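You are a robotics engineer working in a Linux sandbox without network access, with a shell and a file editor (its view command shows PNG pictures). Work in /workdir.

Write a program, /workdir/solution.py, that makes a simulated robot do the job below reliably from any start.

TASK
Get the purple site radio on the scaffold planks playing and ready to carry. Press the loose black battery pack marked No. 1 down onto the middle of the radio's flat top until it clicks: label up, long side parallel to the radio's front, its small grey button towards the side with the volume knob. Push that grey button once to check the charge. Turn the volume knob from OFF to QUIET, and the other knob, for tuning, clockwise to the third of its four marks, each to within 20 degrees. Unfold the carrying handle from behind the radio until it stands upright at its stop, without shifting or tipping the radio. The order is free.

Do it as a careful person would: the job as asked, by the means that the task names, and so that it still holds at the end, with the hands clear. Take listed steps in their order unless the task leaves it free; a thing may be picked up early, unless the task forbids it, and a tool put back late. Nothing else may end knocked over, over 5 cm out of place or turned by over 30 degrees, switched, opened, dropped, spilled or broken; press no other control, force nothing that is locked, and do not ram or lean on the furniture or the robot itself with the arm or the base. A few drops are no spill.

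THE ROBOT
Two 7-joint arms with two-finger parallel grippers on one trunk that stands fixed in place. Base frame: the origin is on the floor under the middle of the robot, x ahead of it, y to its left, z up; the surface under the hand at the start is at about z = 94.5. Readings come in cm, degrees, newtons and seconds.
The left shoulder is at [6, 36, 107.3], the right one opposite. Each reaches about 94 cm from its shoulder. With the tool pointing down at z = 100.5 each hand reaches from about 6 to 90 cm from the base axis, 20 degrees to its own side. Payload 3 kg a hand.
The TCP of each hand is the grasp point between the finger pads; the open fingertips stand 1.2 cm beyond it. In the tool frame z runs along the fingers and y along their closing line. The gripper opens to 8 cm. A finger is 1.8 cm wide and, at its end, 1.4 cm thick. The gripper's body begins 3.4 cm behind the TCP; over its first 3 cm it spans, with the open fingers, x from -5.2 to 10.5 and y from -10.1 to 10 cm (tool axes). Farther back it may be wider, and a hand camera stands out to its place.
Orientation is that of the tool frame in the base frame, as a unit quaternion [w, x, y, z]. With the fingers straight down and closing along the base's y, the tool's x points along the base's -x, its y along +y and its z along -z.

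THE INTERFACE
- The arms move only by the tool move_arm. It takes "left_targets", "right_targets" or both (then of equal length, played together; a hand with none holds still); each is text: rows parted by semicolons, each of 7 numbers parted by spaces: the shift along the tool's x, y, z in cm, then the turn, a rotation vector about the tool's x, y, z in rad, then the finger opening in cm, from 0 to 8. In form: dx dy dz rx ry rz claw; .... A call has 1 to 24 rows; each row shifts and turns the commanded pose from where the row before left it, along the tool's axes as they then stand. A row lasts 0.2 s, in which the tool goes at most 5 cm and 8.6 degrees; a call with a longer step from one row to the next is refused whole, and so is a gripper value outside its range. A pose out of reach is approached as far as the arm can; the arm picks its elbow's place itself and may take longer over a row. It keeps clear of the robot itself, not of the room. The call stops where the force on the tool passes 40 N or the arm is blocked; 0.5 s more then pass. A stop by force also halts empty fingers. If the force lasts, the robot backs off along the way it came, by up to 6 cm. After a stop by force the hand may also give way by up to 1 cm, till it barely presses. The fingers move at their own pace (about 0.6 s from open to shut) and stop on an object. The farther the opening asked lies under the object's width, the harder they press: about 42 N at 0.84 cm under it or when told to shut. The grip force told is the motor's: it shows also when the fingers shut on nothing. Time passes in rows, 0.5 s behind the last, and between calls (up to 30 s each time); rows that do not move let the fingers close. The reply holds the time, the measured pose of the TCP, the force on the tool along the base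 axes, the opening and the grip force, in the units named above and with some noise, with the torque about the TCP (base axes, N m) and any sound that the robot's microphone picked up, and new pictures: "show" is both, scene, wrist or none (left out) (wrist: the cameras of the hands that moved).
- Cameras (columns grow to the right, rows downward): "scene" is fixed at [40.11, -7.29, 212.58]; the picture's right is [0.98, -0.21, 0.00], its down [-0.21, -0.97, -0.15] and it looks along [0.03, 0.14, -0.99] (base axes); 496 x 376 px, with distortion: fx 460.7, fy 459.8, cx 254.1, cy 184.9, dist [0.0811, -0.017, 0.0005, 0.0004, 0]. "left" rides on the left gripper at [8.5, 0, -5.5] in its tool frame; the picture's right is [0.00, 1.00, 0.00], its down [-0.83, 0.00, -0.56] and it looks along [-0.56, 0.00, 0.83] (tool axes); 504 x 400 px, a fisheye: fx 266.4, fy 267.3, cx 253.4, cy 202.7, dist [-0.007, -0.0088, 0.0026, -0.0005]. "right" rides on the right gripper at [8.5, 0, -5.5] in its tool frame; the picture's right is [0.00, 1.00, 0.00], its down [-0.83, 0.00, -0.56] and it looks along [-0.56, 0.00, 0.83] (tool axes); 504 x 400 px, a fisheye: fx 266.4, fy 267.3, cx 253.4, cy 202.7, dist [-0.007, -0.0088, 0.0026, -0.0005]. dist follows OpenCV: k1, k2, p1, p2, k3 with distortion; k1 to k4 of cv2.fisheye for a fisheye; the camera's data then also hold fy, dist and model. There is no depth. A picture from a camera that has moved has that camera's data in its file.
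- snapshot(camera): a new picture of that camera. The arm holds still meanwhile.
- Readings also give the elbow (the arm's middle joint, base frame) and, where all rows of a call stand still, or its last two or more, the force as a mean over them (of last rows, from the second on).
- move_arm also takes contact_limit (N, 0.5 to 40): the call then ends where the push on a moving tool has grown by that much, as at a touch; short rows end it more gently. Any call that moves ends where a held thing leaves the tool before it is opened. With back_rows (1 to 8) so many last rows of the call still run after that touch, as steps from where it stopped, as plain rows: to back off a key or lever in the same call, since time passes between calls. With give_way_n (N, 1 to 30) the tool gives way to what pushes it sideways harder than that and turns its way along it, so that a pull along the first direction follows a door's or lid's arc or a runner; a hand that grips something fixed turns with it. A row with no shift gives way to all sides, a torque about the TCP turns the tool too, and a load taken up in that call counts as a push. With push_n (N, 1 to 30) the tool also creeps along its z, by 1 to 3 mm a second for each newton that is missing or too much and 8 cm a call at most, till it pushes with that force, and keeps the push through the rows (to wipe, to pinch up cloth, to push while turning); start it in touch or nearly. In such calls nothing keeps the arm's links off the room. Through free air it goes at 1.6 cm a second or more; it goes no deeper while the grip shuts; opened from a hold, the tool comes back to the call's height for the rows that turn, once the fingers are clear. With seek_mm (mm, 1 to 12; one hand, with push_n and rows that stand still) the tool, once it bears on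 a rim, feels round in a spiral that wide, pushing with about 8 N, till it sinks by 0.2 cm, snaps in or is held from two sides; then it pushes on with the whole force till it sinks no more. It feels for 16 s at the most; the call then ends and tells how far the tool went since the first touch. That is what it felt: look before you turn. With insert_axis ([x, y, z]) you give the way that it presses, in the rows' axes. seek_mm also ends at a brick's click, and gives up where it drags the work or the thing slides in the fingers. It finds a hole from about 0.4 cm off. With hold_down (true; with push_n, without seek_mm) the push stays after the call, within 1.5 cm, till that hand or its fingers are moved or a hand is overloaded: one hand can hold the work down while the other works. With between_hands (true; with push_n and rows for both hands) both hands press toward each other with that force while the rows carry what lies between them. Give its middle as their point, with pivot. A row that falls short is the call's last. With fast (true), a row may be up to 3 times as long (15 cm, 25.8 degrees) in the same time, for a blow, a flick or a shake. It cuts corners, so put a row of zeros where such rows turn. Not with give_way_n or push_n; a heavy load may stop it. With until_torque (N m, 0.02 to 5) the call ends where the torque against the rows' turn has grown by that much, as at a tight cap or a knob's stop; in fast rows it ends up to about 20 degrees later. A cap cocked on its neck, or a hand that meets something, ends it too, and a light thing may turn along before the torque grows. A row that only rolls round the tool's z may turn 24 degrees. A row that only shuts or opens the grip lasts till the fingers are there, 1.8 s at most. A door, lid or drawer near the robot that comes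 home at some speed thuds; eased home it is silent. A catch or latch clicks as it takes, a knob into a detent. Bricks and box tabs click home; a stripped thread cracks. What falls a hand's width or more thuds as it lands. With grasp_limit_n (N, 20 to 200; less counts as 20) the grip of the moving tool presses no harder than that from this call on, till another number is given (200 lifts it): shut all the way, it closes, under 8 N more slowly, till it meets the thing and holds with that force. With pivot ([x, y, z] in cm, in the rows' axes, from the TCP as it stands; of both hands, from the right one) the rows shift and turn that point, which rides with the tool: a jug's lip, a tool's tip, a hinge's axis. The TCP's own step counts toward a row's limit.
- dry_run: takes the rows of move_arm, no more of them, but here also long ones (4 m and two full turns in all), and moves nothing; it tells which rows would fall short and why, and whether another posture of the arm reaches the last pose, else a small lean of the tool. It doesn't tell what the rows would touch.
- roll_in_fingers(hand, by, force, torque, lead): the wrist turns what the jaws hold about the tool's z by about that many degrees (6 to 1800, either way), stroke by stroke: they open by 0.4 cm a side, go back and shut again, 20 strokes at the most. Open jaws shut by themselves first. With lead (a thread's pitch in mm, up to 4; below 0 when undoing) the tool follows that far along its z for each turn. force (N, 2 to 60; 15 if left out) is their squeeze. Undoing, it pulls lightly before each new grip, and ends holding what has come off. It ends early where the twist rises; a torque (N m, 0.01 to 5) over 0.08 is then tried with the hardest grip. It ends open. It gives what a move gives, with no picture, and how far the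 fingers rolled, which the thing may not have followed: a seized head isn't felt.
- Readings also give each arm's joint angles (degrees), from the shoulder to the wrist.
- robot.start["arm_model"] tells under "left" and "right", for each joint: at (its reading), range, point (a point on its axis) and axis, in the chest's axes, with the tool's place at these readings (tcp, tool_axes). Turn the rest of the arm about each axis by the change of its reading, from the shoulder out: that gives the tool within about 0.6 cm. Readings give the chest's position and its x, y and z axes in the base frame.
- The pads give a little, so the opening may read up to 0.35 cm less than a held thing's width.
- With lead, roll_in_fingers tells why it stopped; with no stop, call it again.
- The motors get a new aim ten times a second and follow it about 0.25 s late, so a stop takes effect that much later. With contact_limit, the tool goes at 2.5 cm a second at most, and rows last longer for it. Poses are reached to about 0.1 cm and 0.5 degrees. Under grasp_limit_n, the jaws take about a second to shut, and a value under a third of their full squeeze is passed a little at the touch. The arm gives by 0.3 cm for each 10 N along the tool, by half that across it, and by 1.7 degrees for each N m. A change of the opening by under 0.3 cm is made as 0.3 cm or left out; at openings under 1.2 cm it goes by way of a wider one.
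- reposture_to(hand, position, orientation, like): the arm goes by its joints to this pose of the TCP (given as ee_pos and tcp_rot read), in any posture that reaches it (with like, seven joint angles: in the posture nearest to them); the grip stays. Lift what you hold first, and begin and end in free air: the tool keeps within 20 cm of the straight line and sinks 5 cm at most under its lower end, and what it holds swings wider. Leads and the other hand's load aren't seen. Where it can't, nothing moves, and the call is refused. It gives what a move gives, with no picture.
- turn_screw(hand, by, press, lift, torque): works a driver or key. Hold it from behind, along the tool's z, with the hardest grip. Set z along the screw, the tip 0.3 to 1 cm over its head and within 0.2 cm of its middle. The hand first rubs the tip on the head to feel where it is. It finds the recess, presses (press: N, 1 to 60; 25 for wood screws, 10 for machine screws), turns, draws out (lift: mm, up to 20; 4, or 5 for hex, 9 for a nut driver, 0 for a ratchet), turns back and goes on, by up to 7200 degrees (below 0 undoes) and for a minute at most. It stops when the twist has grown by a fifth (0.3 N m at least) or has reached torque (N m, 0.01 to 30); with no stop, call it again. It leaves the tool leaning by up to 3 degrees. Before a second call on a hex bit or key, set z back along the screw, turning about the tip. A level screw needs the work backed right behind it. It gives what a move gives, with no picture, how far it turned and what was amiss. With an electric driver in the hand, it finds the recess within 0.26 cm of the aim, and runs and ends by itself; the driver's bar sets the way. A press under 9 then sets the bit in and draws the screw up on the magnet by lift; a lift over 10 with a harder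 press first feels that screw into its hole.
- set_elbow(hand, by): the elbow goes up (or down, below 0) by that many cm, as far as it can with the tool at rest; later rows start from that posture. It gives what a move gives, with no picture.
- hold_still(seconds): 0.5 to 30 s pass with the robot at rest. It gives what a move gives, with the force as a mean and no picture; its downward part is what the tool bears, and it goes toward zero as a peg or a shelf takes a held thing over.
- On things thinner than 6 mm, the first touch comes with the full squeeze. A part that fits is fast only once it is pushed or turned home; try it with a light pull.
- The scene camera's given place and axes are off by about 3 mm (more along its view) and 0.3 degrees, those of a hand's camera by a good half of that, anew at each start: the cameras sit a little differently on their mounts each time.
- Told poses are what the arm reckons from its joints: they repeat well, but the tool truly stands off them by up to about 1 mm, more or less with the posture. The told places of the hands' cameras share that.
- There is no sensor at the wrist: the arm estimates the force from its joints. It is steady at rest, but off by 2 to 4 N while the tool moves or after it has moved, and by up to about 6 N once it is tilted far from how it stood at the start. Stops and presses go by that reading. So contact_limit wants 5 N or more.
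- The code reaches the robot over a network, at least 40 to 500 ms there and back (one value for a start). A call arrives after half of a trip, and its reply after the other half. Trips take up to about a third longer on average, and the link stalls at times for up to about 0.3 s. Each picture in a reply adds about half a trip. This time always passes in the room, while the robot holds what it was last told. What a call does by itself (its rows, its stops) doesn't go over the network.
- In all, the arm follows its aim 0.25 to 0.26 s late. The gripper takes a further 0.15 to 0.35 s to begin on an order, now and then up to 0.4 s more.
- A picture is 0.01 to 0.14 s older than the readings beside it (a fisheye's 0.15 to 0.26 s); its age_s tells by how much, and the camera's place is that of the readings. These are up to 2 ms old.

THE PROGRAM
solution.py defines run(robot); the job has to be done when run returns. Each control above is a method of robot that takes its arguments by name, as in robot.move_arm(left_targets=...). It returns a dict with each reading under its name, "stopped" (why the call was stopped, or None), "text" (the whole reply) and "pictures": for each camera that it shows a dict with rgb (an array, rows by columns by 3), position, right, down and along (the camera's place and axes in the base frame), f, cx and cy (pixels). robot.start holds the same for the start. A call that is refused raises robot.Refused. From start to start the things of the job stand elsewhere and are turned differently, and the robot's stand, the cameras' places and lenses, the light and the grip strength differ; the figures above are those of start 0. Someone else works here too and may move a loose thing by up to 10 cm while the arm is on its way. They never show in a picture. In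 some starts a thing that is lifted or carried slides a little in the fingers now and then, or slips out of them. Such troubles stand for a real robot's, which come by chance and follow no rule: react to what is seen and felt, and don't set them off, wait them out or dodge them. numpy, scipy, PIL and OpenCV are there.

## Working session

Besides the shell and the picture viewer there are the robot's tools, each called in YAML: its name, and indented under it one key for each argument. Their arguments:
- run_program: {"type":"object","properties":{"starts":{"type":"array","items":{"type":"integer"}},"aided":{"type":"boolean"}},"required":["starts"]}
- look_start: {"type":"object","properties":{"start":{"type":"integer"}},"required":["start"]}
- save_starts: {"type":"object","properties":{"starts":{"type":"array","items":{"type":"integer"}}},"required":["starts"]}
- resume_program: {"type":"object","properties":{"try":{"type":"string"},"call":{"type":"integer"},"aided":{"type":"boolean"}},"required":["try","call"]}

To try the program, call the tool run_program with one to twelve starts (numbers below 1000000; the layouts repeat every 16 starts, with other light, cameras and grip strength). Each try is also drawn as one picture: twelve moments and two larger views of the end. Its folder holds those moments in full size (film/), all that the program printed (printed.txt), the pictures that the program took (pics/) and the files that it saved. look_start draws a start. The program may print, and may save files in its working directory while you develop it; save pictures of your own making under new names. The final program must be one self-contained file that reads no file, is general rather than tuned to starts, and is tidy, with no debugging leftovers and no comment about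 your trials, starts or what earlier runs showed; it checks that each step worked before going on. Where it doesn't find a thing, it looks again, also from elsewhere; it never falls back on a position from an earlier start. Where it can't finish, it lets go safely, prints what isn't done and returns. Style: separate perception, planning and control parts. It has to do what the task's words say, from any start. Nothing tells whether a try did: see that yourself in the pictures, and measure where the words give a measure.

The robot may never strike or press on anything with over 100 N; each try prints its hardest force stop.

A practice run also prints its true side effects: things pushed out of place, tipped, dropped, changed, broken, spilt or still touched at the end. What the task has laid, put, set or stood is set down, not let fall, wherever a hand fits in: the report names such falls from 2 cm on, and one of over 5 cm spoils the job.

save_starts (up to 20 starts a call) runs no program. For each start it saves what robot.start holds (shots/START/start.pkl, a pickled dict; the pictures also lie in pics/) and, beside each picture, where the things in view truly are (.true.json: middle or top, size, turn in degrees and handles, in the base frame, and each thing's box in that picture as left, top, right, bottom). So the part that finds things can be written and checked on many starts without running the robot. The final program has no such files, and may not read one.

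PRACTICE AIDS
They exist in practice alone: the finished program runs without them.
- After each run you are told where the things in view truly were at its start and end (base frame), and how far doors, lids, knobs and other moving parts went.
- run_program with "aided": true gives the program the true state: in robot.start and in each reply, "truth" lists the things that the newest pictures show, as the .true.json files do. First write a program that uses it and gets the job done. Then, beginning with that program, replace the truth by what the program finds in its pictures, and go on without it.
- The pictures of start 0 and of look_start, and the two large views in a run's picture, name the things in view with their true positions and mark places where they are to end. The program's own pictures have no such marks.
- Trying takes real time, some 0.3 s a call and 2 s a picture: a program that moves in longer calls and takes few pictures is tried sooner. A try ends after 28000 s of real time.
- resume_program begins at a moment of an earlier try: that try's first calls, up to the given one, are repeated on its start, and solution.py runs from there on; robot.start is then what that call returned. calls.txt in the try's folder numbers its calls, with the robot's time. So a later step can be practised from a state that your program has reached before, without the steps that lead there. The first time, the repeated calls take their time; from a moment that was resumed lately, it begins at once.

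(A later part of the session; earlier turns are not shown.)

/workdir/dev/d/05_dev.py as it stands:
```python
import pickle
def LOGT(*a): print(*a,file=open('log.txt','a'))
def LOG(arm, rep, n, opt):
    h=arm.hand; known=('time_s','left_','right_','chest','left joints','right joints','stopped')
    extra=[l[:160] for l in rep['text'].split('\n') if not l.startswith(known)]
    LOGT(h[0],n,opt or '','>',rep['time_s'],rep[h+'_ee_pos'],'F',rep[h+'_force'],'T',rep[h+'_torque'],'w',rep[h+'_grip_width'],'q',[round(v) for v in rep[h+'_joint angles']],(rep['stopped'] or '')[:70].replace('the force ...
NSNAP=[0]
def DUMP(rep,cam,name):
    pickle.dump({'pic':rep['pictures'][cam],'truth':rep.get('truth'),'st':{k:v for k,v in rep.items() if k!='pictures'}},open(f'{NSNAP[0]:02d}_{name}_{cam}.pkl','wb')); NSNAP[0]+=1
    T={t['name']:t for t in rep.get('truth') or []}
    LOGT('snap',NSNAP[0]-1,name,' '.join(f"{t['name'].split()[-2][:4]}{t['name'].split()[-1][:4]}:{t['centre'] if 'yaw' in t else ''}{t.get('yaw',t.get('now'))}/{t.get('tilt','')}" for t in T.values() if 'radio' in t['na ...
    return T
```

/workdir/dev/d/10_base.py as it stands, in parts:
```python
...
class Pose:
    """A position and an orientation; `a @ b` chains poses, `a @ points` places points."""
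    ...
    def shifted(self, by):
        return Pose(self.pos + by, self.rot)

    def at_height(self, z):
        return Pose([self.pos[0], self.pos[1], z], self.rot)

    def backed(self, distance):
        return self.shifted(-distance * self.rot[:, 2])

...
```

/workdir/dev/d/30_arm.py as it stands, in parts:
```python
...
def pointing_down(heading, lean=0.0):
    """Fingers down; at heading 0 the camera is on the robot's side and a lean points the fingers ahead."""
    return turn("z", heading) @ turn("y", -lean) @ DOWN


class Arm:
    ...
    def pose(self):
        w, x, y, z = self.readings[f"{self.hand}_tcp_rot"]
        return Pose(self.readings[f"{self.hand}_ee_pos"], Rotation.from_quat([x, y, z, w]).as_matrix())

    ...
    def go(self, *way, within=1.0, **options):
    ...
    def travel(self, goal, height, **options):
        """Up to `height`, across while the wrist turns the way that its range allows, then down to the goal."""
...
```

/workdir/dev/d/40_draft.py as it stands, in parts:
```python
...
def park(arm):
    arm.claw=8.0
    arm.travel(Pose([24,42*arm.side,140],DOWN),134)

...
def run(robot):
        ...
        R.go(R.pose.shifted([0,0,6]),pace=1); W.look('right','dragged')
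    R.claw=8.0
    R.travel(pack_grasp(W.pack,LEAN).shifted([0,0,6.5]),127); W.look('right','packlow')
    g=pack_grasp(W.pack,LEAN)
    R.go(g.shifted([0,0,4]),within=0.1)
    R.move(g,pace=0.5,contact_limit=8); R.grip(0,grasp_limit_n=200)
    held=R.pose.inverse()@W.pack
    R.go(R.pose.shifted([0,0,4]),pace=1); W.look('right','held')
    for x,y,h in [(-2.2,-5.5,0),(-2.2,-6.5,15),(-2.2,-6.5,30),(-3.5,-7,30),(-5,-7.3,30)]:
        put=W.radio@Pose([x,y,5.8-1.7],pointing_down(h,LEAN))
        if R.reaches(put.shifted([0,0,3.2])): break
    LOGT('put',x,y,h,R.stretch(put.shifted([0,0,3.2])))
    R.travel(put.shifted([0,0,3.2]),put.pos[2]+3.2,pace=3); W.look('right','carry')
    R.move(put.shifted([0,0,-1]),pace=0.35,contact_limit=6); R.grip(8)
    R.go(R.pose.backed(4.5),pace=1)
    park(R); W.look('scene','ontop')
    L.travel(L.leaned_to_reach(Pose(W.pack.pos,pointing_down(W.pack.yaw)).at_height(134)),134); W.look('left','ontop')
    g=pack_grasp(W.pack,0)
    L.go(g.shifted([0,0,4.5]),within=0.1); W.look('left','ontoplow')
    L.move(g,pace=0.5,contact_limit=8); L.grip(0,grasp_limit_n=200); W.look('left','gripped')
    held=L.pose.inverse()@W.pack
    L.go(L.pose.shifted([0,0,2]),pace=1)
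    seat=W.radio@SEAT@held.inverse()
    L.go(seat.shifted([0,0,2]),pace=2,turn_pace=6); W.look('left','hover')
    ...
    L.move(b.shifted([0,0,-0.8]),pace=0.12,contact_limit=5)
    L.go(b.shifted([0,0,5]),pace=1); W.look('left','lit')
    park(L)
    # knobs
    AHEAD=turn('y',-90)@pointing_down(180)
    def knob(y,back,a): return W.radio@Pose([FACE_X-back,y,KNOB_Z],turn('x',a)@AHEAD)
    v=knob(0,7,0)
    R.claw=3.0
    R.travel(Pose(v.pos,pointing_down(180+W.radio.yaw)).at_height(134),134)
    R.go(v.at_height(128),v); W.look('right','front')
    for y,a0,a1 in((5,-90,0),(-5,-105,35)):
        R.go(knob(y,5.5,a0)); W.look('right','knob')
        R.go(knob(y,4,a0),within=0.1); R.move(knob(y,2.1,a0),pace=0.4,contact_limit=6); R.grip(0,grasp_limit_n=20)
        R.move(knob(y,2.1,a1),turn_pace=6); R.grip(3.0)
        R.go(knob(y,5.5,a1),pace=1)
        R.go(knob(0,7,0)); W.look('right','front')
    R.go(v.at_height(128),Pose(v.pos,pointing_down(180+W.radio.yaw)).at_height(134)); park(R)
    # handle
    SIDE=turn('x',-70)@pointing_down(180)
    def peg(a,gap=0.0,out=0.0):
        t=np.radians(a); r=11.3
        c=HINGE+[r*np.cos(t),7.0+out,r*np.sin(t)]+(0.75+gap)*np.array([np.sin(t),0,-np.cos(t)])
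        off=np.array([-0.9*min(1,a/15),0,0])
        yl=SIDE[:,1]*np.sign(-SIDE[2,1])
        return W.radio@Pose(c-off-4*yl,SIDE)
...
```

```bash
cd /workdir; cat > dev/l.sh <<'EOF'
cat /workdir/runs/$1/log.txt | sed 's/ T \[[^]]*\]//; s/gaugbutt:-0.0\/ //; s/voluknob:0.0\/ tuniknob:0.0\/ //; s/carrhand:-0.0\/ //' | cut -c1-${2:-260}
EOF
sh dev/l.sh 020_start13; sh dev/l.sh 020_start8
```

```text
l 7  > 2.1 [23.95, 42.0, 139.94] F [-1.4, -1.3, 0.6] w 7.99 q [24, -54, -13, 108, -12, 124, 9]  
r 10  > 5.1 [23.95, -42.0, 140.01] F [1.7, 0.0, 1.1] w 7.99 q [31, -55, -15, 108, -15, 125, 14]  
snap 0 start siteradi:[61.6, 15.5, 108.3]-90.0/0 carrhand:-0.0/
l 12  > 10.3 [64.08, 15.45, 134.69] F [-0.9, 1.2, 1.7] w 7.99 q [27, 15, -11, 59, 3, 100, 18]  
snap 1 top siteradi:[61.6, 15.5, 108.3]-90.0/0 battpack:[53.0, -3.0, 97.4]0.0/0
l 13  > 15.7 [62.71, 15.57, 134.73] F [-0.3, -1.2, -0.6] w 7.99 q [21, 15, -2, 58, 0, 104, -70]  
snap 2 top siteradi:[61.6, 15.5, 108.3]-90.0/0 battpack:[53.0, -3.0, 97.4]0.0/0
l 13  > 21.2 [24.08, 42.06, 140.06] F [-0.8, 0.3, 2.8] w 7.99 q [4, -50, -7, 108, -6, 122, -4]  
r 13  > 24.8 [53.03, -3.01, 127.11] F [-1.9, -0.4, -0.3] w 7.99 q [59, 5, -25, 84, 2, 92, -56]  
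snap 3 packhigh siteradi:[61.6, 15.5, 108.3]-90.0/0 battpack:[53.0, -3.0, 97.4]0.0/0
r 13  > 30.0 [53.07, -3.01, 126.94] F [2.4, -1.8, -0.1] w 7.99 q [59, 5, -25, 84, 2, 92, 34]  
snap 4 packhigh siteradi:[61.6, 15.5, 108.3]-90.0/0 battpack:[53.0, -3.0, 97.4]0.0/0
need 6.3999999999999995
r 17  > 36.1 [52.9, -2.97, 106.79] F [2.3, -2.1, 2.4] w 7.01 q [53, 1, -21, 120, 17, 52, -68]  
snap 5 drag siteradi:[61.6, 15.5, 108.3]-90.0/0 battpack:[53.0, -3.0, 97.4]0.0/0
r 1  > 39.0 [52.94, -3.0, 102.71] F [2.4, 0.8, 1.1] w 7.01 q [53, 4, -21, 123, 20, 47, -70]  
r 7 {'contact_limit': 6} > 41.0 [53.09, -2.92, 101.73] F [0.2, -0.2, 0.0] w 6.98 q [53, 5, -20, 123, 20, 46, -71] stopped in row 6 (right hand): the force on the tool changed by as muc 
r 4  > 42.7 [53.11, -2.94, 101.74] F [1.5, -0.2, 14.9] w 6.98 q [52, 5, -20, 124, 20, 46, -71]  
r 19  > 47.4 [53.23, -10.28, 101.73] F [3.6, 2.6, 18.3] w 6.98 q [48, -1, -23, 130, 19, 46, -77]  
r 6  > 49.4 [53.04, -10.45, 106.71] F [1.9, -0.3, -0.2] w 7.01 q [47, -5, -22, 127, 15, 52, -73]  
r 2  > 50.7 [53.2, -10.23, 107.77] F [2.2, -1.2, -0.3] w 7.01 q [47, -6, -22, 126, 14, 53, -72]  
snap 6 dragged siteradi:[61.6, 15.5, 108.3]-90.0/0 battpack:[53.1, -10.3, 97.4]0.0/0
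need 0
r 22  > 57.8 [53.06, -10.38, 105.11] F [0.3, -0.5, -0.1] w 7.99 q [38, -5, -8, 130, -8, 46, 35]  
snap 7 packlow siteradi:[61.6, 15.5, 108.3]-90.0/0 battpack:[53.1, -10.3, 97.4]0.0/0
r 1  > 60.7 [53.1, -10.25, 102.6] F [1.2, -1.0, 1.6] w 7.99 q [38, -3, -8, 131, -8, 43, 35]  
r 9 {'contact_limit': 8} > 63.4 [53.08, -10.27, 98.55] F [1.6, 0.6, 2.4] w 7.99 q [37, 1, -8, 134, -8, 37, 35]  
r 1 {'grasp_limit_n': 200} > 65.4 [53.07, -10.28, 98.54] F [1.0, -1.8, 0.7] w 7.2 q [37, 1, -8, 134, -8, 37, 35]  
r 4  > 67.0 [53.05, -10.35, 102.56] F [1.7, -1.8, -4.5] w 7.2 q [37, -3, -8, 131, -8, 43, 35]  
snap 8 held siteradi:[61.6, 15.5, 108.3]-90.0/0 battpack:[53.1, -10.3, 101.4]0.0/0
put -3.5 -7 30 69.47449067395196
r 17  > 73.2 [59.09, 8.54, 128.08] F [0.5, -1.8, -4.8] w 7.2 q [43, 24, -3, 58, 0, 88, 10]  
snap 9 carry siteradi:[61.6, 15.5, 108.3]-90.0/0 battpack:[59.2, 8.5, 126.9]30.0/0
r 13 {'contact_limit': 6} > 78.2 [59.09, 8.48, 125.1] F [0.0, 2.0, -4.4] w 7.2 q [43, 21, -3, 67, -1, 82, 10] stopped in row 12 (right hand): the force on the tool changed by as mu 
r 1  > 79.4 [59.17, 8.39, 125.16] F [1.6, -1.6, 0.0] w 7.99 q [42, 21, -3, 66, 0, 82, 10]  
r 5  > 81.3 [58.41, 7.94, 129.53] F [0.2, -0.4, 0.4] w 7.99 q [42, 23, -3, 57, 0, 90, 10]  
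r 16  > 82.9 [58.42, 8.04, 133.38] F [1.1, -1.5, 1.4] w 7.99 q [42, 38, -4, 25, 1, 107, 10]  ['right hand out of reach, approached as far as the arm can: row 1 (row 1: the arm is stretched; short by 0.6 cm and 0.0 degrees)']
r 14  > 87.1 [24.1, -42.26, 140.02] F [1.0, -1.8, 0.5] w 7.99 q [29, -54, -14, 108, -14, 125, 12]  
snap 10 ontop siteradi:[61.4, 15.5, 108.3]-90.0/1 carrhand:-0.0/
l 12  > 92.3 [59.16, 8.54, 134.1] F [-0.9, -0.3, 1.6] w 7.99 q [9, 18, 26, 56, -8, 108, 61]  
snap 11 ontop siteradi:[61.4, 15.5, 108.3]-90.0/1 battpack:[58.6, 8.6, 123.5]28.0/1
l 2  > 95.5 [58.64, 8.54, 129.18] F [-1.5, 0.5, 0.9] w 7.99 q [6, 11, 26, 73, -5, 97, 59]  
snap 12 ontoplow siteradi:[61.4, 15.5, 108.3]-90.0/1 battpack:[58.6, 8.6, 123.5]28.0/1
l 9 {'contact_limit': 8} > 100.2 [58.53, 8.65, 124.67] F [0.3, 0.9, 1.5] w 7.99 q [5, 8, 25, 84, -3, 90, 57]  
l 1 {'grasp_limit_n': 200} > 102.3 [58.58, 8.65, 124.65] F [-0.6, 1.7, 1.6] w 7.2 q [5, 8, 25, 84, -3, 89, 57]  
snap 13 gripped siteradi:[61.4, 15.5, 108.3]-90.0/1 battpack:[58.6, 8.6, 123.5]28.0/1
l 2  > 105.5 [58.58, 8.63, 126.64] F [-2.0, -1.2, -6.1] w 7.2 q [5, 9, 25, 80, -3, 93, 57]  
l 20  > 110.3 [60.1, 15.5, 126.71] F [-1.8, 0.1, -6.0] w 7.2 q [-3, 6, 26, 83, -3, 92, -68]  
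snap 14 hover siteradi:[61.6, 15.5, 108.3]-90.0/0 battpack:[60.1, 15.5, 125.6]-90.0/1
l 3  > 113.6 [60.42, 15.49, 125.49] F [-1.5, 0.1, -5.4] w 7.2 q [-4, 6, 26, 85, -3, 90, -68]  
l 9 {'contact_limit': 6} > 115.6 [60.47, 15.49, 124.94] F [-0.8, 0.6, -3.5] w 7.2 q [-3, 5, 26, 86, -3, 89, -68] stopped in row 6 (left hand): CONTACT 
l 15 {'push_n': 30} > 119.5 [60.25, 15.44, 124.74] F [-2.7, 1.1, 24.1] w 7.2 q [-4, 5, 26, 88, -3, 88, -68]  ['heard: snap']
snap 15 pressed siteradi:[61.5, 15.5, 108.3]-90.0/0 battpack:[60.3, 15.5, 123.6]-90.0/0
l 3  > 122.8 [60.25, 15.44, 124.74] F [-2.8, 1.1, 24.4] w 7.2 q [-4, 5, 26, 88, -3, 88, -68]  
l 4  > 124.5 [60.41, 15.44, 124.76] F [-0.6, -0.5, 6.2] w 7.2 q [-3, 5, 26, 87, -3, 88, -68]  
l 3  > 126.0 [60.41, 15.44, 124.75] F [-0.8, -0.3, 6.8] w 7.2 q [-3, 5, 26, 87, -3, 88, -68]  
l 1  > 127.0 [60.43, 15.44, 124.76] F [-0.4, -0.4, 4.5] w 7.2 q [-3, 5, 26, 87, -3, 89, -68]  
l 3  > 128.6 [60.43, 15.44, 124.76] F [-0.5, -0.4, 4.6] w 7.2 q [-3, 5, 26, 87, -3, 89, -68]  
l 1  > 130.9 [60.46, 15.44, 124.77] F [-1.0, 0.9, 2.0] w 7.99 q [-3, 5, 26, 87, -3, 89, -68]  
l 6  > 133.1 [60.4, 15.55, 132.32] F [-0.7, -0.2, 0.8] w 7.99 q [-1, 11, 26, 68, -5, 102, -66]  
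snap 16 seated siteradi:[61.6, 15.5, 108.3]-90.0/0 battpack:[60.5, 15.5, 123.6]-90.0/0
l 1 {'grasp_limit_n': 20} > 139.1 [60.41, 15.56, 132.34] F [-0.6, -0.2, 0.6] w 0.0 q [-1, 11, 26, 68, -5, 102, -66]  
l 1  > 140.2 [60.5, 17.45, 129.25] F [-0.5, -0.4, 1.2] w 0.0 q [-4, 6, 25, 78, -3, 96, -70]  
l 16 {'contact_limit': 5} > 143.5 [60.48, 17.46, 128.3] F [-0.2, 0.0, 2.0] w 0.0 q [-4, 6, 25, 80, -2, 94, -70] stopped in row 12 (left hand): the force on the tool changed by as muc ['heard: click']
l 5  > 145.3 [60.52, 17.54, 133.12] F [-1.9, -0.7, -0.3] w 0.0 q [-2, 10, 25, 68, -5, 103, -69]  
snap 17 lit siteradi:[61.6, 15.5, 108.3]-90.0/0 battpack:[60.5, 15.5, 123.6]-90.0/0
l 14  > 151.2 [24.08, 42.01, 140.09] F [-0.2, -0.7, -0.2] w 7.99 q [-26, -50, 3, 109, 2, 121, -24]  
r 25  > 156.8 [46.14, 12.14, 134.4] F [1.8, -1.4, 0.1] w 2.98 q [56, 36, -18, 23, 12, 121, -122]  ['right hand out of reach, approached as far as the arm can: row 23 (row 23: the arm is stretched; short by 1.1 cm and 3.0 degrees)']
r 25  > 157.9 [46.11, 12.09, 134.41] F [1.0, -0.9, -0.2] w 2.98 q [56, 36, -18, 23, 12, 121, -122]  
r 2  > 158.9 [46.19, 12.17, 134.32] F [0.7, -1.8, 1.7] w 2.98 q [56, 36, -18, 23, 12, 121, -123]  ['right hand out of reach, approached as far as the arm can: row 1 (row 1: the arm is stretched; short by 1.7 cm and 5.0 degrees)']
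r 2  > 159.9 [46.19, 12.28, 134.11] F [-0.1, -0.7, -0.5] w 2.98 q [55, 38, -18, 21, 12, 122, -123]  ['right hand out of reach, approached as far as the arm can: row 1 (row 1: the arm is stretched; short by 1.7 cm and 4.0 degrees)']
l 10  > 2.9 [24.01, 42.08, 139.93] F [-1.5, -2.1, 1.5] w 8.01 q [25, -54, -13, 108, -13, 124, 10]  
r 7  > 5.2 [24.02, -42.0, 139.98] F [-2.2, 0.4, -0.8] w 8.01 q [26, -54, -13, 108, -13, 124, 10]  
snap 0 start siteradi:[46.9, -3.8, 108.3]-88.0/0 battpack:[37.2, 46.7, 98.1]-155.0/90
l 13  > 10.4 [49.47, -3.8, 134.58] F [-1.5, -0.9, 0.5] w 8.01 q [33, 15, 13, 57, -4, 108, 46]  
snap 1 top siteradi:[46.9, -3.8, 108.3]-88.0/0 battpack:[48.0, -28.0, 97.4]0.0/0
l 13  > 15.6 [47.97, -3.63, 134.81] F [0.6, -1.5, 1.9] w 8.01 q [27, 12, 21, 62, -4, 106, -42]  
snap 2 top siteradi:[46.9, -3.8, 108.3]-88.0/0 battpack:[48.0, -28.0, 97.4]0.0/0
l 13  > 20.9 [23.92, 41.86, 140.1] F [-2.4, -2.6, 0.2] w 8.01 q [1, -50, -6, 109, -6, 122, -6]  
r 13  > 24.4 [47.98, -28.03, 126.94] F [-1.8, -0.4, 0.7] w 8.01 q [64, -32, -39, 112, -19, 93, -61]  
snap 3 packhigh siteradi:[46.9, -3.8, 108.3]-88.0/0 battpack:[37.2, 46.7, 98.1]-155.0/90
r 18  > 30.0 [40.66, 22.87, 126.8] F [-1.8, 1.3, 0.5] w 8.01 q [67, 45, -27, 23, 21, 115, -113]  ['right hand out of reach, approached as far as the arm can: row 12 (row 12: the arm is stretched; short by 1.9 cm and 3.0 degrees)']
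r 6  > 31.1 [40.68, 22.92, 126.81] F [-1.2, -0.5, 0.9] w 8.01 q [68, 43, -27, 26, 20, 113, -113]  ['right hand out of reach, approached as far as the arm can: row 1 (row 1: the arm is stretched; short by 3.9 cm and 6.0 degrees)']
r 6  > 32.5 [40.54, 23.14, 126.71] F [-1.1, -1.2, 0.6] w 8.01 q [66, 41, -19, 29, 13, 111, -112]  ['right hand out of reach, approached as far as the arm can: row 1 (row 1: the arm is stretched; short by 3.8 cm and 6.0 degrees)']
```

```bash
cd /workdir/dev/d && python - <<'EOF'
import re
s=open('05_dev.py').read()
s=s.replace("T={t['name']:t for t in rep.get('truth') or []}","T={t['name']:t for t in rep.get('truth') or [] if not(t['name']=='battery pack' and t['centre'][1]>30)}")
open('05_dev.py','w').write(s)
s=open('40_draft.py').read()
s=s.replace("[(-2.2,-5.5,0),(-2.2,-6.5,15),(-2.2,-6.5,30),(-3.5,-7,30),(-5,-7.3,30)]","[(-1.5,-5,0),(-1.5,-6.5,0),(-2.5,-6.5,15),(-3.5,-6.6,15),(-5,-6.7,15)]")
s=s.replace("""    R.travel(Pose(v.pos,pointing_down(180+W.radio.yaw)).at_height(134),134)
""","""    ready=Pose([30,-20,135],pointing_down(180)); R.travel(ready,134)
""")
s=s.replace("R.go(v.at_height(128),Pose(v.pos,pointing_down(180+W.radio.yaw)).at_height(134)); park(R)","R.go(v.at_height(128),ready); park(R)")
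s=s.replace("    R.go(R.pose.backed(4.5),pace=1)\n","    R.go(R.pose.backed(4.5),pace=1); R.go(R.pose.shifted([-8,-12,2]))\n")
open('40_draft.py','w').write(s)
s=open('30_arm.py').read()
s=s.replace("< 70.0","< 70.5")
open('30_arm.py','w').write(s)
EOF
cat 10_base.py 05_dev.py 30_arm.py 40_draft.py > ../../solution.py
```

```text
(no output)
```

run_program:
  starts: [13,8]
  aided: true

```text
start 13: the program ran to its end; ended at 294 s after 166 calls; force stops 0; side effects: none; picture: runs/021_start13/film.png
truly, at the start (base frame, cm): site radio middle [61.6, 15.5, 108.3], turned -90.0 degrees; radio volume knob middle [53.5, 20.5, 108.0], turned to 0.0 degrees (shut 0.0, open 180.0); radio tuning knob middle [53.5, 10.5, 108.0], turned to 0.0 degrees (shut 0.0, open 210.0); radio carrying handle middle [81.2, 15.5, 118.8], turned to -0.0 degrees (shut 0.0, open 90.0)
truly, at the end (base frame, cm): site radio middle [61.4, 15.5, 108.3], turned -90.0 degrees; battery gauge button middle [60.0, 17.5, 126.9], slid to -0.0 (shut 0.0, open 0.3); radio volume knob middle [53.3, 20.5, 107.8], turned to 90.1 degrees (shut 0.0, open 180.0); radio tuning knob middle [53.3, 10.5, 107.8], turned to 139.5 degrees (shut 0.0, open 210.0); radio carrying handle middle [68.4, 15.5, 131.1], turned to 90.0 degrees (shut 0.0, open 90.0); screw gun bit middle [33.2, 47.8, 98.2], turned to -0.2 degrees (shut 0.0, open 360.0)
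truly, parts that move: radio volume knob turns from 0 (shut) to 180 (open) degrees: 0 at the start, 0 to 91 on the way, 90.1 at the end; radio tuning knob turns from 0 (shut) to 210 (open) degrees: 0 at the start, 0 to 140 on the way, 139.5 at the end; radio carrying handle turns from 0 (shut) to 90 (open) degrees: -0 at the start, -0 to 90 on the way, 90 at the end; screw gun bit turns from 0 (shut) to 360 (open) degrees: -0.2 at the start, -0.2 to -0.2 on the way, -0.2 at the end; battery gauge button slides from 0 (shut) to 3 (open) mm: -0 at the start, -0 to 2.5 on the way, -0 at the end; laser pendulum switch turns from 0 (shut) to 60 (open) degrees: -0 at the start, -0 to -0 on the way, -0 at the end; screw gun trigger slides from 0 (shut) to 8 (open) mm: -0 at the start, -0 to -0 on the way, -0 at the end; bit case lid turns from 0 (shut) to 120 (open) degrees: -0 at the start, -0 to -0 on the way, -0 at the end

start 8: the program ran to its end; ended at 280 s after 165 calls; force stops 0; side effects: none; picture: runs/021_start8/film.png
truly, at the start (base frame, cm): site radio middle [46.9, -3.8, 108.3], turned -88.0 degrees; radio volume knob middle [38.6, 0.9, 108.0], turned to 0.0 degrees (shut 0.0, open 180.0); radio tuning knob middle [39.0, -9.0, 108.0], turned to 0.0 degrees (shut 0.0, open 210.0); radio carrying handle middle [66.5, -3.1, 118.8], turned to -0.0 degrees (shut 0.0, open 90.0)
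truly, at the end (base frame, cm): site radio middle [46.7, -3.8, 108.3], turned -88.0 degrees; battery gauge button middle [45.1, -1.8, 126.9], slid to -0.0 (shut 0.0, open 0.3); radio volume knob middle [38.4, 0.9, 107.8], turned to 90.0 degrees (shut 0.0, open 180.0); radio tuning knob middle [38.7, -9.0, 107.8], turned to 140.1 degrees (shut 0.0, open 210.0); radio carrying handle middle [53.7, -3.5, 131.1], turned to 90.0 degrees (shut 0.0, open 90.0); battery pack middle [37.2, 46.7, 98.1], turned -155.0 degrees
truly, parts that move: radio volume knob turns from 0 (shut) to 180 (open) degrees: 0 at the start, 0 to 90 on the way, 90 at the end; radio tuning knob turns from 0 (shut) to 210 (open) degrees: 0 at the start, 0 to 140.1 on the way, 140.1 at the end; radio carrying handle turns from 0 (shut) to 90 (open) degrees: -0 at the start, -0 to 90 on the way, 90 at the end; battery gauge button slides from 0 (shut) to 3 (open) mm: -0 at the start, -0 to 2.2 on the way, -0 at the end; laser pendulum switch turns from 0 (shut) to 60 (open) degrees: -0 at the start, -0 to -0 on the way, -0 at the end; screw gun bit turns from 0 (shut) to 360 (open) degrees: -0.2 at the start, -0.2 to 0 on the way, 0 at the end; screw gun trigger slides from 0 (shut) to 8 (open) mm: -0 at the start, -0 to -0 on the way, -0 at the end; bit case lid turns from 0 (shut) to 120 (open) degrees: -0 at the start, -0 to -0 on the way, -0 at the end
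```

```bash
cd /workdir; sh dev/l.sh 021_start13 | sed -n '/^put/,/ontop/p;/lit/,$p'; echo; sh dev/l.sh 021_start8 | sed -n '/pressed/p;/lit/,$p'
```

```text
put -3.5 -6.6 15 69.98817233444231
r 17  > 73.5 [58.99, 9.06, 127.98] F [0.2, -1.8, -5.1] w 7.2 q [44, 26, -3, 53, -3, 92, 25]  
snap 9 carry siteradi:[61.6, 15.5, 108.3]-90.0/0 battpack:[59.0, 9.0, 126.9]15.0/1
r 12 {'contact_limit': 6} > 78.6 [59.1, 8.96, 124.71] F [2.4, 0.0, -3.5] w 7.2 q [44, 23, -3, 64, -3, 84, 26] stopped in row 12 (right hand): the force on the tool changed by as mu 
r 1  > 79.8 [59.09, 8.95, 124.74] F [1.7, -0.7, 1.6] w 7.99 q [44, 23, -3, 64, -3, 84, 26]  
r 5  > 81.6 [58.32, 8.72, 129.05] F [2.4, 0.2, 0.3] w 7.99 q [44, 25, -3, 53, -3, 92, 26]  
r 4  > 83.3 [50.37, -3.25, 130.97] F [1.7, 0.2, -0.8] w 7.99 q [42, -6, -4, 92, -4, 84, 23]  
r 13  > 86.9 [23.96, -42.0, 140.14] F [1.4, 1.0, -0.8] w 7.99 q [31, -55, -14, 108, -15, 125, 14]  
snap 10 ontop siteradi:[61.6, 15.5, 108.3]-90.0/0 carrhand:-0.0/
snap 17 lit siteradi:[61.5, 15.5, 108.3]-90.0/0 battpack:[60.3, 15.5, 123.6]-91.0/0
l 14  > 150.1 [23.94, 41.89, 140.01] F [-0.6, 0.3, 0.7] w 7.99 q [-25, -50, 2, 109, 2, 121, -22]  
r 25  > 155.8 [29.87, -19.94, 135.04] F [1.4, 0.2, 0.5] w 2.98 q [108, -57, -29, 111, -28, 120, -104]  
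r 25  > 156.8 [29.9, -19.95, 135.03] F [1.3, -0.6, 0.1] w 2.98 q [107, -57, -29, 111, -28, 120, -104]  
r 17  > 161.1 [47.42, 15.7, 108.21] F [0.8, -1.5, 2.6] w 2.98 q [105, 22, -43, 117, -100, 61, -40]  
snap 18 front siteradi:[61.5, 15.5, 108.3]-90.0/0 battpack:[60.3, 15.5, 123.6]-91.0/0
r 12  > 166.2 [48.76, 20.52, 107.96] F [0.6, 1.4, 2.6] w 2.98 q [103, 31, -44, 106, -92, 57, -134]  
snap 19 knob siteradi:[61.5, 15.5, 108.3]-90.0/0 battpack:[60.3, 15.5, 123.6]-91.0/0
r 1  > 169.1 [50.41, 20.48, 107.98] F [-1.9, -0.2, 1.2] w 2.98 q [101, 32, -44, 105, -93, 55, -135]  
r 5 {'contact_limit': 6} > 170.9 [52.35, 20.46, 108.05] F [-1.3, -1.0, 2.6] w 2.98 q [99, 34, -44, 103, -94, 53, -134]  
r 1 {'grasp_limit_n': 20} > 173.0 [52.34, 20.47, 108.01] F [-1.8, -0.8, 2.7] w 0.91 q [99, 34, -44, 103, -94, 53, -134]  
r 15  > 177.7 [52.35, 20.52, 107.95] F [-0.9, 0.1, -0.7] w 0.91 q [97, 33, -42, 102, -94, 54, -45]  ['heard: click']
r 1  > 179.8 [52.35, 20.51, 108.02] F [1.0, -0.4, 2.2] w 3.0 q [97, 33, -42, 102, -94, 54, -45]  
r 4  > 181.5 [48.91, 20.46, 108.02] F [0.7, -2.0, 2.6] w 3.0 q [102, 30, -42, 106, -93, 58, -45]  
r 2  > 182.7 [47.34, 15.59, 107.93] F [-0.5, -0.2, 2.2] w 3.0 q [106, 22, -44, 118, -99, 61, -41]  
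snap 20 front siteradi:[61.6, 15.5, 108.3]-90.0/0 voluknob:91.0/ tuniknob:0.0/ battpack:[60.5, 15.5, 123.6]-91.0/0
r 14  > 188.2 [49.05, 10.48, 108.05] F [-1.0, -0.4, 2.2] w 3.0 q [110, 17, -52, 124, -105, 61, -142]  
snap 21 knob siteradi:[61.6, 15.5, 108.3]-90.0/0 voluknob:91.0/ tuniknob:0.0/ battpack:[60.5, 15.5, 123.6]-91.0/0
r 1  > 191.2 [50.47, 10.51, 108.04] F [-1.4, -0.1, 2.1] w 3.0 q [108, 19, -52, 123, -105, 58, -141]  
r 5 {'contact_limit': 6} > 193.4 [52.37, 10.5, 107.99] F [-1.3, -0.6, 3.2] w 3.0 q [105, 20, -52, 121, -106, 55, -141] stopped in row 5 (right hand): the force on the tool changed by as muc 
r 1 {'grasp_limit_n': 20} > 195.9 [52.37, 10.5, 108.03] F [-1.0, -0.9, 3.9] w 0.91 q [105, 20, -52, 121, -107, 55, -141]  
r 24  > 201.6 [52.38, 10.55, 107.98] F [-2.2, 1.0, 4.2] w 0.91 q [98, 18, -44, 121, -108, 58, -2]  
r 1  > 203.0 [52.38, 10.46, 107.94] F [-1.9, -0.7, 2.8] w 3.0 q [98, 18, -44, 121, -108, 58, -2]  
r 4  > 204.8 [48.98, 10.54, 107.95] F [-0.3, 0.2, 2.2] w 3.0 q [101, 15, -42, 125, -106, 63, -2]  
r 5  > 206.7 [47.49, 15.52, 108.02] F [-1.7, -0.1, 2.0] w 3.0 q [102, 21, -41, 117, -100, 62, -41]  
snap 22 front siteradi:[61.6, 15.5, 108.3]-90.0/0 voluknob:90.6/ tuniknob:139.5/ battpack:[60.5, 15.5, 123.6]-91.0/0
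r 17  > 212.9 [30.0, -19.94, 135.14] F [-0.1, -0.3, 0.7] w 3.0 q [106, -56, -29, 111, -28, 119, -106]  
r 25  > 218.5 [24.05, -42.0, 140.11] F [0.5, -1.0, 0.5] w 7.99 q [29, -54, -14, 107, -14, 125, 13]  
r 25  > 219.5 [24.02, -41.99, 140.11] F [0.4, -2.2, -0.1] w 7.99 q [30, -54, -14, 107, -14, 125, 13]  
l 25  > 225.2 [72.23, 32.06, 133.98] F [0.6, -0.5, 1.4] w 7.99 q [5, 16, -2, 61, 0, 88, -177]  
l 25  > 226.2 [72.24, 32.03, 130.61] F [-0.3, 0.9, 1.7] w 7.99 q [5, 13, -2, 71, 0, 81, -177]  
l 9  > 229.0 [80.31, 26.15, 120.61] F [-0.7, 2.4, 2.9] w 7.99 q [-16, 42, 14, 55, 60, 91, -187]  
snap 23 handle0 siteradi:[61.6, 15.5, 108.3]-90.0/0 voluknob:90.6/ tuniknob:139.5/ battpack:[60.5, 15.5, 123.6]-91.0/0
l 6 {'contact_limit': 8} > 233.6 [80.36, 21.14, 120.63] F [-0.8, 2.5, 3.7] w 7.99 q [-12, 41, 16, 59, 60, 86, -187]  
snap 24 handle0b siteradi:[61.6, 15.5, 108.3]-90.0/0 voluknob:90.6/ tuniknob:139.5/ battpack:[60.5, 15.5, 123.6]-91.0/0
l 2  > 236.8 [80.25, 21.12, 121.7] F [-0.6, 2.4, 2.3] w 7.99 q [-12, 40, 16, 58, 60, 86, -186]  
snap 25 handle0 siteradi:[61.6, 15.5, 108.3]-90.0/0 voluknob:90.6/ tuniknob:139.5/ carrhand:0.0/ battpack:[60.4, 15.5, 123.6]-91.0/0
l 4  > 240.3 [80.85, 21.25, 123.78] F [0.4, 5.2, -0.8] w 7.99 q [-12, 43, 16, 50, 59, 89, -182]  
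l 4  > 242.0 [80.85, 21.12, 125.8] F [1.2, 4.3, -1.2] w 7.99 q [-11, 45, 16, 46, 59, 90, -179]  
l 4  > 243.7 [80.09, 21.16, 127.56] F [5.0, 4.4, 0.8] w 7.99 q [-12, 43, 16, 47, 59, 90, -179]  
snap 26 handle30 siteradi:[61.4, 15.5, 108.3]-90.0/1 voluknob:90.4/ tuniknob:139.5/ carrhand:27.3/ battpack:[60.0, 15.5, 123.6]-91.0/1
l 4  > 247.1 [78.58, 21.09, 129.26] F [4.1, 3.2, 1.5] w 7.99 q [-13, 37, 17, 53, 60, 90, -179]  
l 4  > 248.8 [77.27, 21.06, 130.71] F [3.5, 2.5, 0.5] w 7.99 q [-14, 35, 17, 55, 60, 90, -179]  
l 4  > 250.4 [75.83, 21.08, 131.96] F [3.2, 3.5, -0.1] w 7.99 q [-15, 30, 17, 60, 61, 90, -179]  
snap 27 handle60 siteradi:[61.4, 15.5, 108.3]-90.0/1 voluknob:90.3/ tuniknob:139.5/ carrhand:58.7/ battpack:[60.0, 15.5, 123.6]-91.0/1
l 4  > 254.0 [74.07, 21.09, 132.94] F [3.1, 1.0, 0.7] w 7.99 q [-16, 26, 18, 66, 63, 90, -181]  
l 4  > 255.8 [72.1, 21.1, 133.6] F [2.2, 1.4, 3.5] w 7.99 q [-17, 21, 18, 72, 64, 90, -182]  
l 2  > 257.0 [71.84, 21.09, 133.69] F [2.5, 0.6, 2.7] w 7.99 q [-17, 21, 18, 72, 64, 90, -182]  
snap 28 handle82 siteradi:[61.4, 15.5, 108.3]-90.0/1 voluknob:90.2/ tuniknob:139.5/ carrhand:80.6/ battpack:[60.0, 15.5, 123.6]-91.0/1
l 3  > 260.3 [71.46, 21.22, 133.65] F [3.5, 0.1, 3.5] w 7.99 q [-18, 20, 18, 73, 64, 90, -182]  
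snap 29 handle84 siteradi:[61.4, 15.5, 108.3]-90.0/1 voluknob:90.2/ tuniknob:139.5/ carrhand:82.6/ battpack:[60.0, 15.5, 123.6]-91.0/1
l 3  > 263.6 [71.05, 21.23, 133.71] F [4.7, 1.4, 1.0] w 7.99 q [-18, 19, 18, 74, 64, 90, -182]  
snap 30 handle86 siteradi:[61.4, 15.5, 108.3]-90.0/1 voluknob:90.1/ tuniknob:139.5/ carrhand:84.7/ battpack:[60.0, 15.5, 123.6]-91.0/1
l 3  > 267.0 [70.61, 21.21, 133.79] F [3.6, 2.3, 1.4] w 7.99 q [-18, 18, 18, 76, 65, 90, -183]  
snap 31 handle88 siteradi:[61.4, 15.5, 108.3]-90.0/1 voluknob:90.1/ tuniknob:139.5/ carrhand:87.1/ battpack:[60.0, 15.5, 123.6]-91.0/1
l 2  > 270.2 [70.23, 21.16, 133.86] F [3.6, 2.4, 1.7] w 7.99 q [-18, 17, 18, 77, 65, 90, -183]  
snap 32 handle90 siteradi:[61.4, 15.5, 108.3]-90.0/1 voluknob:90.1/ tuniknob:139.5/ carrhand:88.9/ battpack:[60.0, 15.5, 123.6]-91.0/1
l 2  > 273.3 [69.99, 21.18, 133.89] F [9.5, 2.6, 2.1] w 7.99 q [-19, 16, 18, 78, 65, 90, -184]  
snap 33 handle92 siteradi:[61.4, 15.5, 108.3]-90.0/1 voluknob:90.1/ tuniknob:139.5/ carrhand:90.0/ battpack:[60.0, 15.5, 123.6]-91.0/1
l 8  > 277.6 [70.92, 26.88, 133.85] F [0.7, 1.2, 4.6] w 7.99 q [-22, 20, 16, 72, 64, 96, -183]  
snap 34 handleup siteradi:[61.4, 15.5, 108.3]-90.0/1 voluknob:90.1/ tuniknob:139.5/ carrhand:90.0/ battpack:[60.0, 15.5, 123.6]-91.0/1
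l 5  > 281.6 [68.27, 29.56, 140.72] F [-0.5, 1.0, 1.4] w 7.99 q [-14, 20, 12, 49, 33, 102, -176]  
snap 35 handleup2 siteradi:[61.4, 15.5, 108.3]-90.0/1 voluknob:90.1/ tuniknob:139.5/ carrhand:90.0/ battpack:[60.0, 15.5, 123.6]-91.0/1
l 4  > 285.1 [58.29, 41.6, 140.73] F [0.7, 2.6, 0.7] w 7.99 q [-27, 2, 5, 72, 39, 109, -193]  
l 25  > 290.8 [24.07, 41.97, 140.0] F [-1.3, -0.7, -0.1] w 7.99 q [-62, -53, 13, 108, 13, 124, -46]  
l 25  > 291.8 [24.06, 41.9, 140.04] F [-1.3, -0.6, 0.0] w 7.99 q [-61, -53, 13, 108, 13, 124, -46]  
snap 36 end siteradi:[61.4, 15.5, 108.3]-90.0/1 voluknob:90.1/ tuniknob:139.5/ carrhand:90.0/

snap 15 pressed siteradi:[46.8, -3.8, 108.3]-88.0/0 battpack:[45.6, -3.8, 123.6]-88.0/0
snap 17 lit siteradi:[46.9, -3.8, 108.3]-88.0/0 battpack:[45.8, -3.8, 123.6]-88.0/0
l 13  > 139.8 [23.94, 41.98, 140.06] F [-0.7, -2.4, 1.2] w 8.01 q [-24, -50, 2, 109, 2, 121, -22]  
r 25  > 145.4 [30.09, -20.0, 135.03] F [-1.5, -1.6, 0.3] w 2.97 q [115, -61, -30, 110, -31, 123, -99]  
r 25  > 146.4 [30.09, -20.01, 135.02] F [-1.1, -1.7, 0.4] w 2.97 q [115, -61, -30, 110, -31, 123, -99]  
r 17  > 150.7 [32.83, -4.27, 107.96] F [-1.5, 2.6, 4.5] w 2.97 q [111, -26, -34, 164, -109, 94, -41]  
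snap 18 front siteradi:[46.9, -3.8, 108.3]-88.0/0 battpack:[45.8, -3.8, 123.6]-88.0/0
r 12  > 155.7 [34.11, 0.71, 107.97] F [-2.5, 2.8, 3.6] w 2.97 q [109, -15, -32, 154, -106, 87, -129]  
snap 19 knob siteradi:[46.9, -3.8, 108.3]-88.0/0 battpack:[45.8, -3.8, 123.6]-88.0/0
r 1  > 158.5 [35.61, 0.74, 108.05] F [-3.1, 2.4, 4.1] w 2.97 q [108, -14, -33, 153, -107, 86, -129]  
r 5 {'contact_limit': 6} > 160.3 [37.46, 0.96, 107.95] F [-2.4, 3.5, 3.5] w 2.97 q [106, -13, -34, 152, -110, 83, -129]  
r 1 {'grasp_limit_n': 20} > 162.9 [37.44, 0.96, 107.99] F [-2.8, 2.9, 4.1] w 0.9 q [106, -13, -34, 152, -110, 83, -129]  
r 15  > 166.7 [37.46, 0.92, 108.06] F [-6.4, 3.9, 5.9] w 0.9 q [109, -14, -38, 152, -111, 84, -39]  ['heard: click']
r 1  > 168.5 [37.46, 0.91, 108.05] F [-1.6, 3.5, 2.7] w 3.0 q [109, -14, -38, 152, -111, 84, -39]  
r 4  > 170.1 [34.3, 0.65, 107.94] F [0.5, 3.1, 3.2] w 3.0 q [110, -15, -34, 154, -106, 88, -39]  
r 2  > 171.3 [32.85, -4.2, 108.02] F [-1.4, 2.3, 3.9] w 3.0 q [109, -26, -32, 164, -108, 92, -41]  
snap 20 front siteradi:[46.9, -3.8, 108.3]-88.0/0 voluknob:89.9/ tuniknob:0.0/ battpack:[45.8, -3.8, 123.6]-88.0/0
r 14  > 176.7 [34.42, -9.27, 108.01] F [-1.8, 2.3, 4.1] w 3.0 q [94, -35, -25, 172, -113, 88, -148]  
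snap 21 knob siteradi:[46.9, -3.8, 108.3]-88.0/0 voluknob:89.9/ tuniknob:0.0/ battpack:[45.8, -3.8, 123.6]-88.0/0
r 1  > 179.4 [35.96, -9.24, 107.93] F [-2.8, 2.2, 2.7] w 3.0 q [92, -33, -27, 170, -116, 86, -147]  
r 5 {'contact_limit': 6} > 181.2 [37.85, -9.16, 108.01] F [-1.9, 2.8, 3.2] w 3.0 q [92, -32, -30, 169, -120, 84, -147]  
r 1 {'grasp_limit_n': 20} > 183.7 [37.85, -9.15, 108.02] F [-1.8, 2.4, 3.6] w 0.9 q [92, -32, -30, 169, -120, 84, -147]  
r 24  > 190.1 [37.83, -9.09, 107.97] F [-3.0, 3.9, -2.1] w 0.9 q [105, -38, -43, 169, -124, 92, -11]  
r 1  > 192.7 [37.84, -9.07, 107.87] F [-3.0, 3.3, 3.2] w 3.0 q [105, -38, -43, 169, -124, 92, -11]  
r 4  > 194.3 [34.55, -9.23, 108.11] F [-0.8, 2.4, 3.0] w 3.0 q [103, -38, -34, 172, -116, 93, -10]  
r 5  > 196.2 [32.71, -4.23, 108.04] F [-2.2, 2.2, 3.7] w 3.0 q [106, -25, -29, 164, -108, 91, -40]  
snap 22 front siteradi:[46.9, -3.8, 108.3]-88.0/0 voluknob:89.9/ tuniknob:140.1/ battpack:[45.8, -3.8, 123.6]-88.0/0
r 17  > 202.2 [29.97, -20.14, 135.02] F [-2.7, -0.3, -0.1] w 3.0 q [111, -59, -30, 111, -30, 121, -102]  
r 25  > 207.8 [24.08, -42.01, 140.02] F [0.0, -0.6, 0.3] w 8.01 q [34, -55, -15, 107, -15, 126, 16]  
r 25  > 208.8 [24.08, -42.0, 140.03] F [-0.8, 0.1, 0.5] w 8.01 q [34, -55, -15, 107, -15, 126, 16]  
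l 25  > 214.5 [57.32, 13.56, 134.28] F [-1.7, -2.9, 0.8] w 8.01 q [20, -5, 6, 88, -6, 83, -152]  
l 25  > 215.5 [57.28, 13.48, 130.84] F [-1.8, -1.0, 0.0] w 8.01 q [20, -7, 6, 96, -6, 77, -152]  
l 9  > 218.2 [65.17, 7.48, 120.52] F [-1.2, -2.0, 0.1] w 8.01 q [15, 8, -4, 105, 76, 71, -198]  
snap 23 handle0 siteradi:[46.9, -3.8, 108.3]-88.0/0 voluknob:89.9/ tuniknob:140.1/ battpack:[45.8, -3.8, 123.6]-88.0/0
l 6 {'contact_limit': 8} > 222.7 [65.42, 2.5, 120.62] F [-2.0, 0.8, -1.6] w 8.01 q [18, 11, -1, 102, 77, 66, -196]  
snap 24 handle0b siteradi:[46.9, -3.8, 108.3]-88.0/0 voluknob:89.9/ tuniknob:140.1/ battpack:[45.8, -3.8, 123.6]-88.0/0
l 2  > 225.7 [65.38, 2.52, 121.71] F [-3.7, -2.6, -4.6] w 8.01 q [18, 10, -1, 101, 77, 66, -195]  
snap 25 handle0 siteradi:[46.9, -3.8, 108.3]-88.0/0 voluknob:90.0/ tuniknob:140.1/ carrhand:0.1/ battpack:[45.7, -3.8, 123.6]-88.0/0
l 4  > 229.0 [65.98, 2.53, 123.9] F [-1.7, -2.9, -2.7] w 8.01 q [17, 10, -1, 98, 76, 67, -192]  
l 4  > 230.6 [65.86, 2.49, 125.6] F [-0.7, 1.2, -6.8] w 8.01 q [17, 10, -1, 97, 75, 68, -190]  
l 4  > 232.2 [65.13, 2.46, 127.6] F [1.9, -0.6, -5.2] w 8.01 q [17, 8, -1, 96, 74, 68, -188]  
snap 26 handle30 siteradi:[46.7, -3.8, 108.3]-88.0/1 voluknob:90.0/ tuniknob:140.1/ carrhand:27.8/ battpack:[45.3, -3.8, 123.6]-88.0/1
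l 4  > 235.6 [63.97, 2.49, 129.27] F [6.4, -1.8, -4.4] w 8.01 q [18, 6, -1, 97, 73, 68, -186]  
l 4  > 237.2 [62.39, 2.46, 130.86] F [3.4, 0.0, -2.7] w 8.01 q [18, 3, 0, 99, 73, 68, -185]  
l 4  > 238.8 [60.86, 2.34, 132.01] F [4.8, 0.8, -0.5] w 8.01 q [18, 0, 0, 101, 73, 68, -184]  
snap 27 handle60 siteradi:[46.7, -3.8, 108.3]-88.0/1 voluknob:90.0/ tuniknob:140.1/ carrhand:59.2/ battpack:[45.3, -3.8, 123.6]-88.0/1
l 4  > 242.2 [59.08, 2.25, 132.95] F [3.4, 0.5, -0.5] w 8.01 q [18, -3, 0, 103, 73, 67, -183]  
l 4  > 243.9 [57.31, 2.17, 133.53] F [4.2, -0.4, 1.0] w 8.01 q [19, -6, 1, 106, 73, 66, -183]  
l 3  > 245.3 [56.86, 2.15, 133.64] F [4.8, -1.0, -0.7] w 8.01 q [19, -6, 1, 106, 73, 66, -183]  
snap 28 handle82 siteradi:[46.7, -3.8, 108.3]-88.0/1 voluknob:90.0/ tuniknob:140.1/ carrhand:81.0/ battpack:[45.3, -3.8, 123.6]-88.0/1
l 2  > 248.3 [56.54, 2.12, 133.7] F [4.3, 0.3, 0.1] w 8.01 q [19, -7, 1, 107, 73, 66, -182]  
snap 29 handle84 siteradi:[46.7, -3.8, 108.3]-88.0/1 voluknob:90.0/ tuniknob:140.1/ carrhand:82.7/ battpack:[45.3, -3.8, 123.6]-88.0/1
l 3  > 251.6 [56.01, 2.1, 133.76] F [3.6, -0.6, 0.8] w 8.01 q [19, -8, 1, 108, 72, 66, -182]  
snap 30 handle86 siteradi:[46.7, -3.8, 108.3]-88.0/1 voluknob:90.0/ tuniknob:140.1/ carrhand:85.4/ battpack:[45.3, -3.8, 123.6]-88.0/1
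l 2  > 254.6 [55.77, 2.1, 133.86] F [3.6, -1.0, -1.1] w 8.01 q [19, -8, 1, 108, 72, 66, -182]  
snap 31 handle88 siteradi:[46.7, -3.8, 108.3]-88.0/1 voluknob:90.0/ tuniknob:140.1/ carrhand:86.7/ battpack:[45.3, -3.8, 123.6]-88.0/1
l 3  > 257.8 [55.29, 2.17, 133.86] F [4.0, -2.2, 2.4] w 7.98 q [19, -9, 1, 109, 73, 66, -183]  
snap 32 handle90 siteradi:[46.7, -3.8, 108.3]-88.0/1 voluknob:90.0/ tuniknob:140.1/ carrhand:88.9/ battpack:[45.3, -3.8, 123.6]-88.0/1
l 2  > 260.8 [55.08, 2.22, 133.81] F [7.1, -3.1, 0.0] w 7.98 q [19, -10, 1, 110, 73, 65, -182]  
snap 33 handle92 siteradi:[46.7, -3.8, 108.3]-88.0/1 voluknob:90.0/ tuniknob:140.1/ carrhand:90.0/ battpack:[45.3, -3.8, 123.6]-88.0/1
l 8  > 265.0 [55.85, 8.12, 133.82] F [-2.4, -1.0, -0.1] w 8.01 q [16, -11, -3, 110, 71, 73, -184]  
snap 34 handleup siteradi:[46.7, -3.8, 108.3]-88.0/1 voluknob:90.0/ tuniknob:140.1/ carrhand:90.0/ battpack:[45.3, -3.8, 123.6]-88.0/1
l 5  > 268.5 [53.06, 10.53, 140.7] F [-1.3, -1.7, 0.6] w 8.01 q [14, -7, 2, 85, 33, 90, -158]  
snap 35 handleup2 siteradi:[46.7, -3.8, 108.3]-88.0/1 voluknob:90.0/ tuniknob:140.1/ carrhand:90.0/ battpack:[45.3, -3.8, 123.6]-88.0/1
l 4  > 271.8 [43.13, 22.57, 140.73] F [0.0, -3.5, 0.6] w 8.01 q [11, -28, -6, 103, 32, 98, -167]  
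l 25  > 277.4 [24.03, 41.96, 140.27] F [-0.1, -2.2, 0.9] w 8.01 q [-47, -51, 9, 108, 8, 122, -37]  
l 25  > 278.4 [24.07, 41.93, 140.26] F [0.2, -1.6, 1.4] w 8.01 q [-47, -51, 9, 108, 8, 122, -37]  
snap 36 end siteradi:[46.7, -3.8, 108.3]-88.0/1 voluknob:90.0/ tuniknob:140.1/ carrhand:90.0/
```

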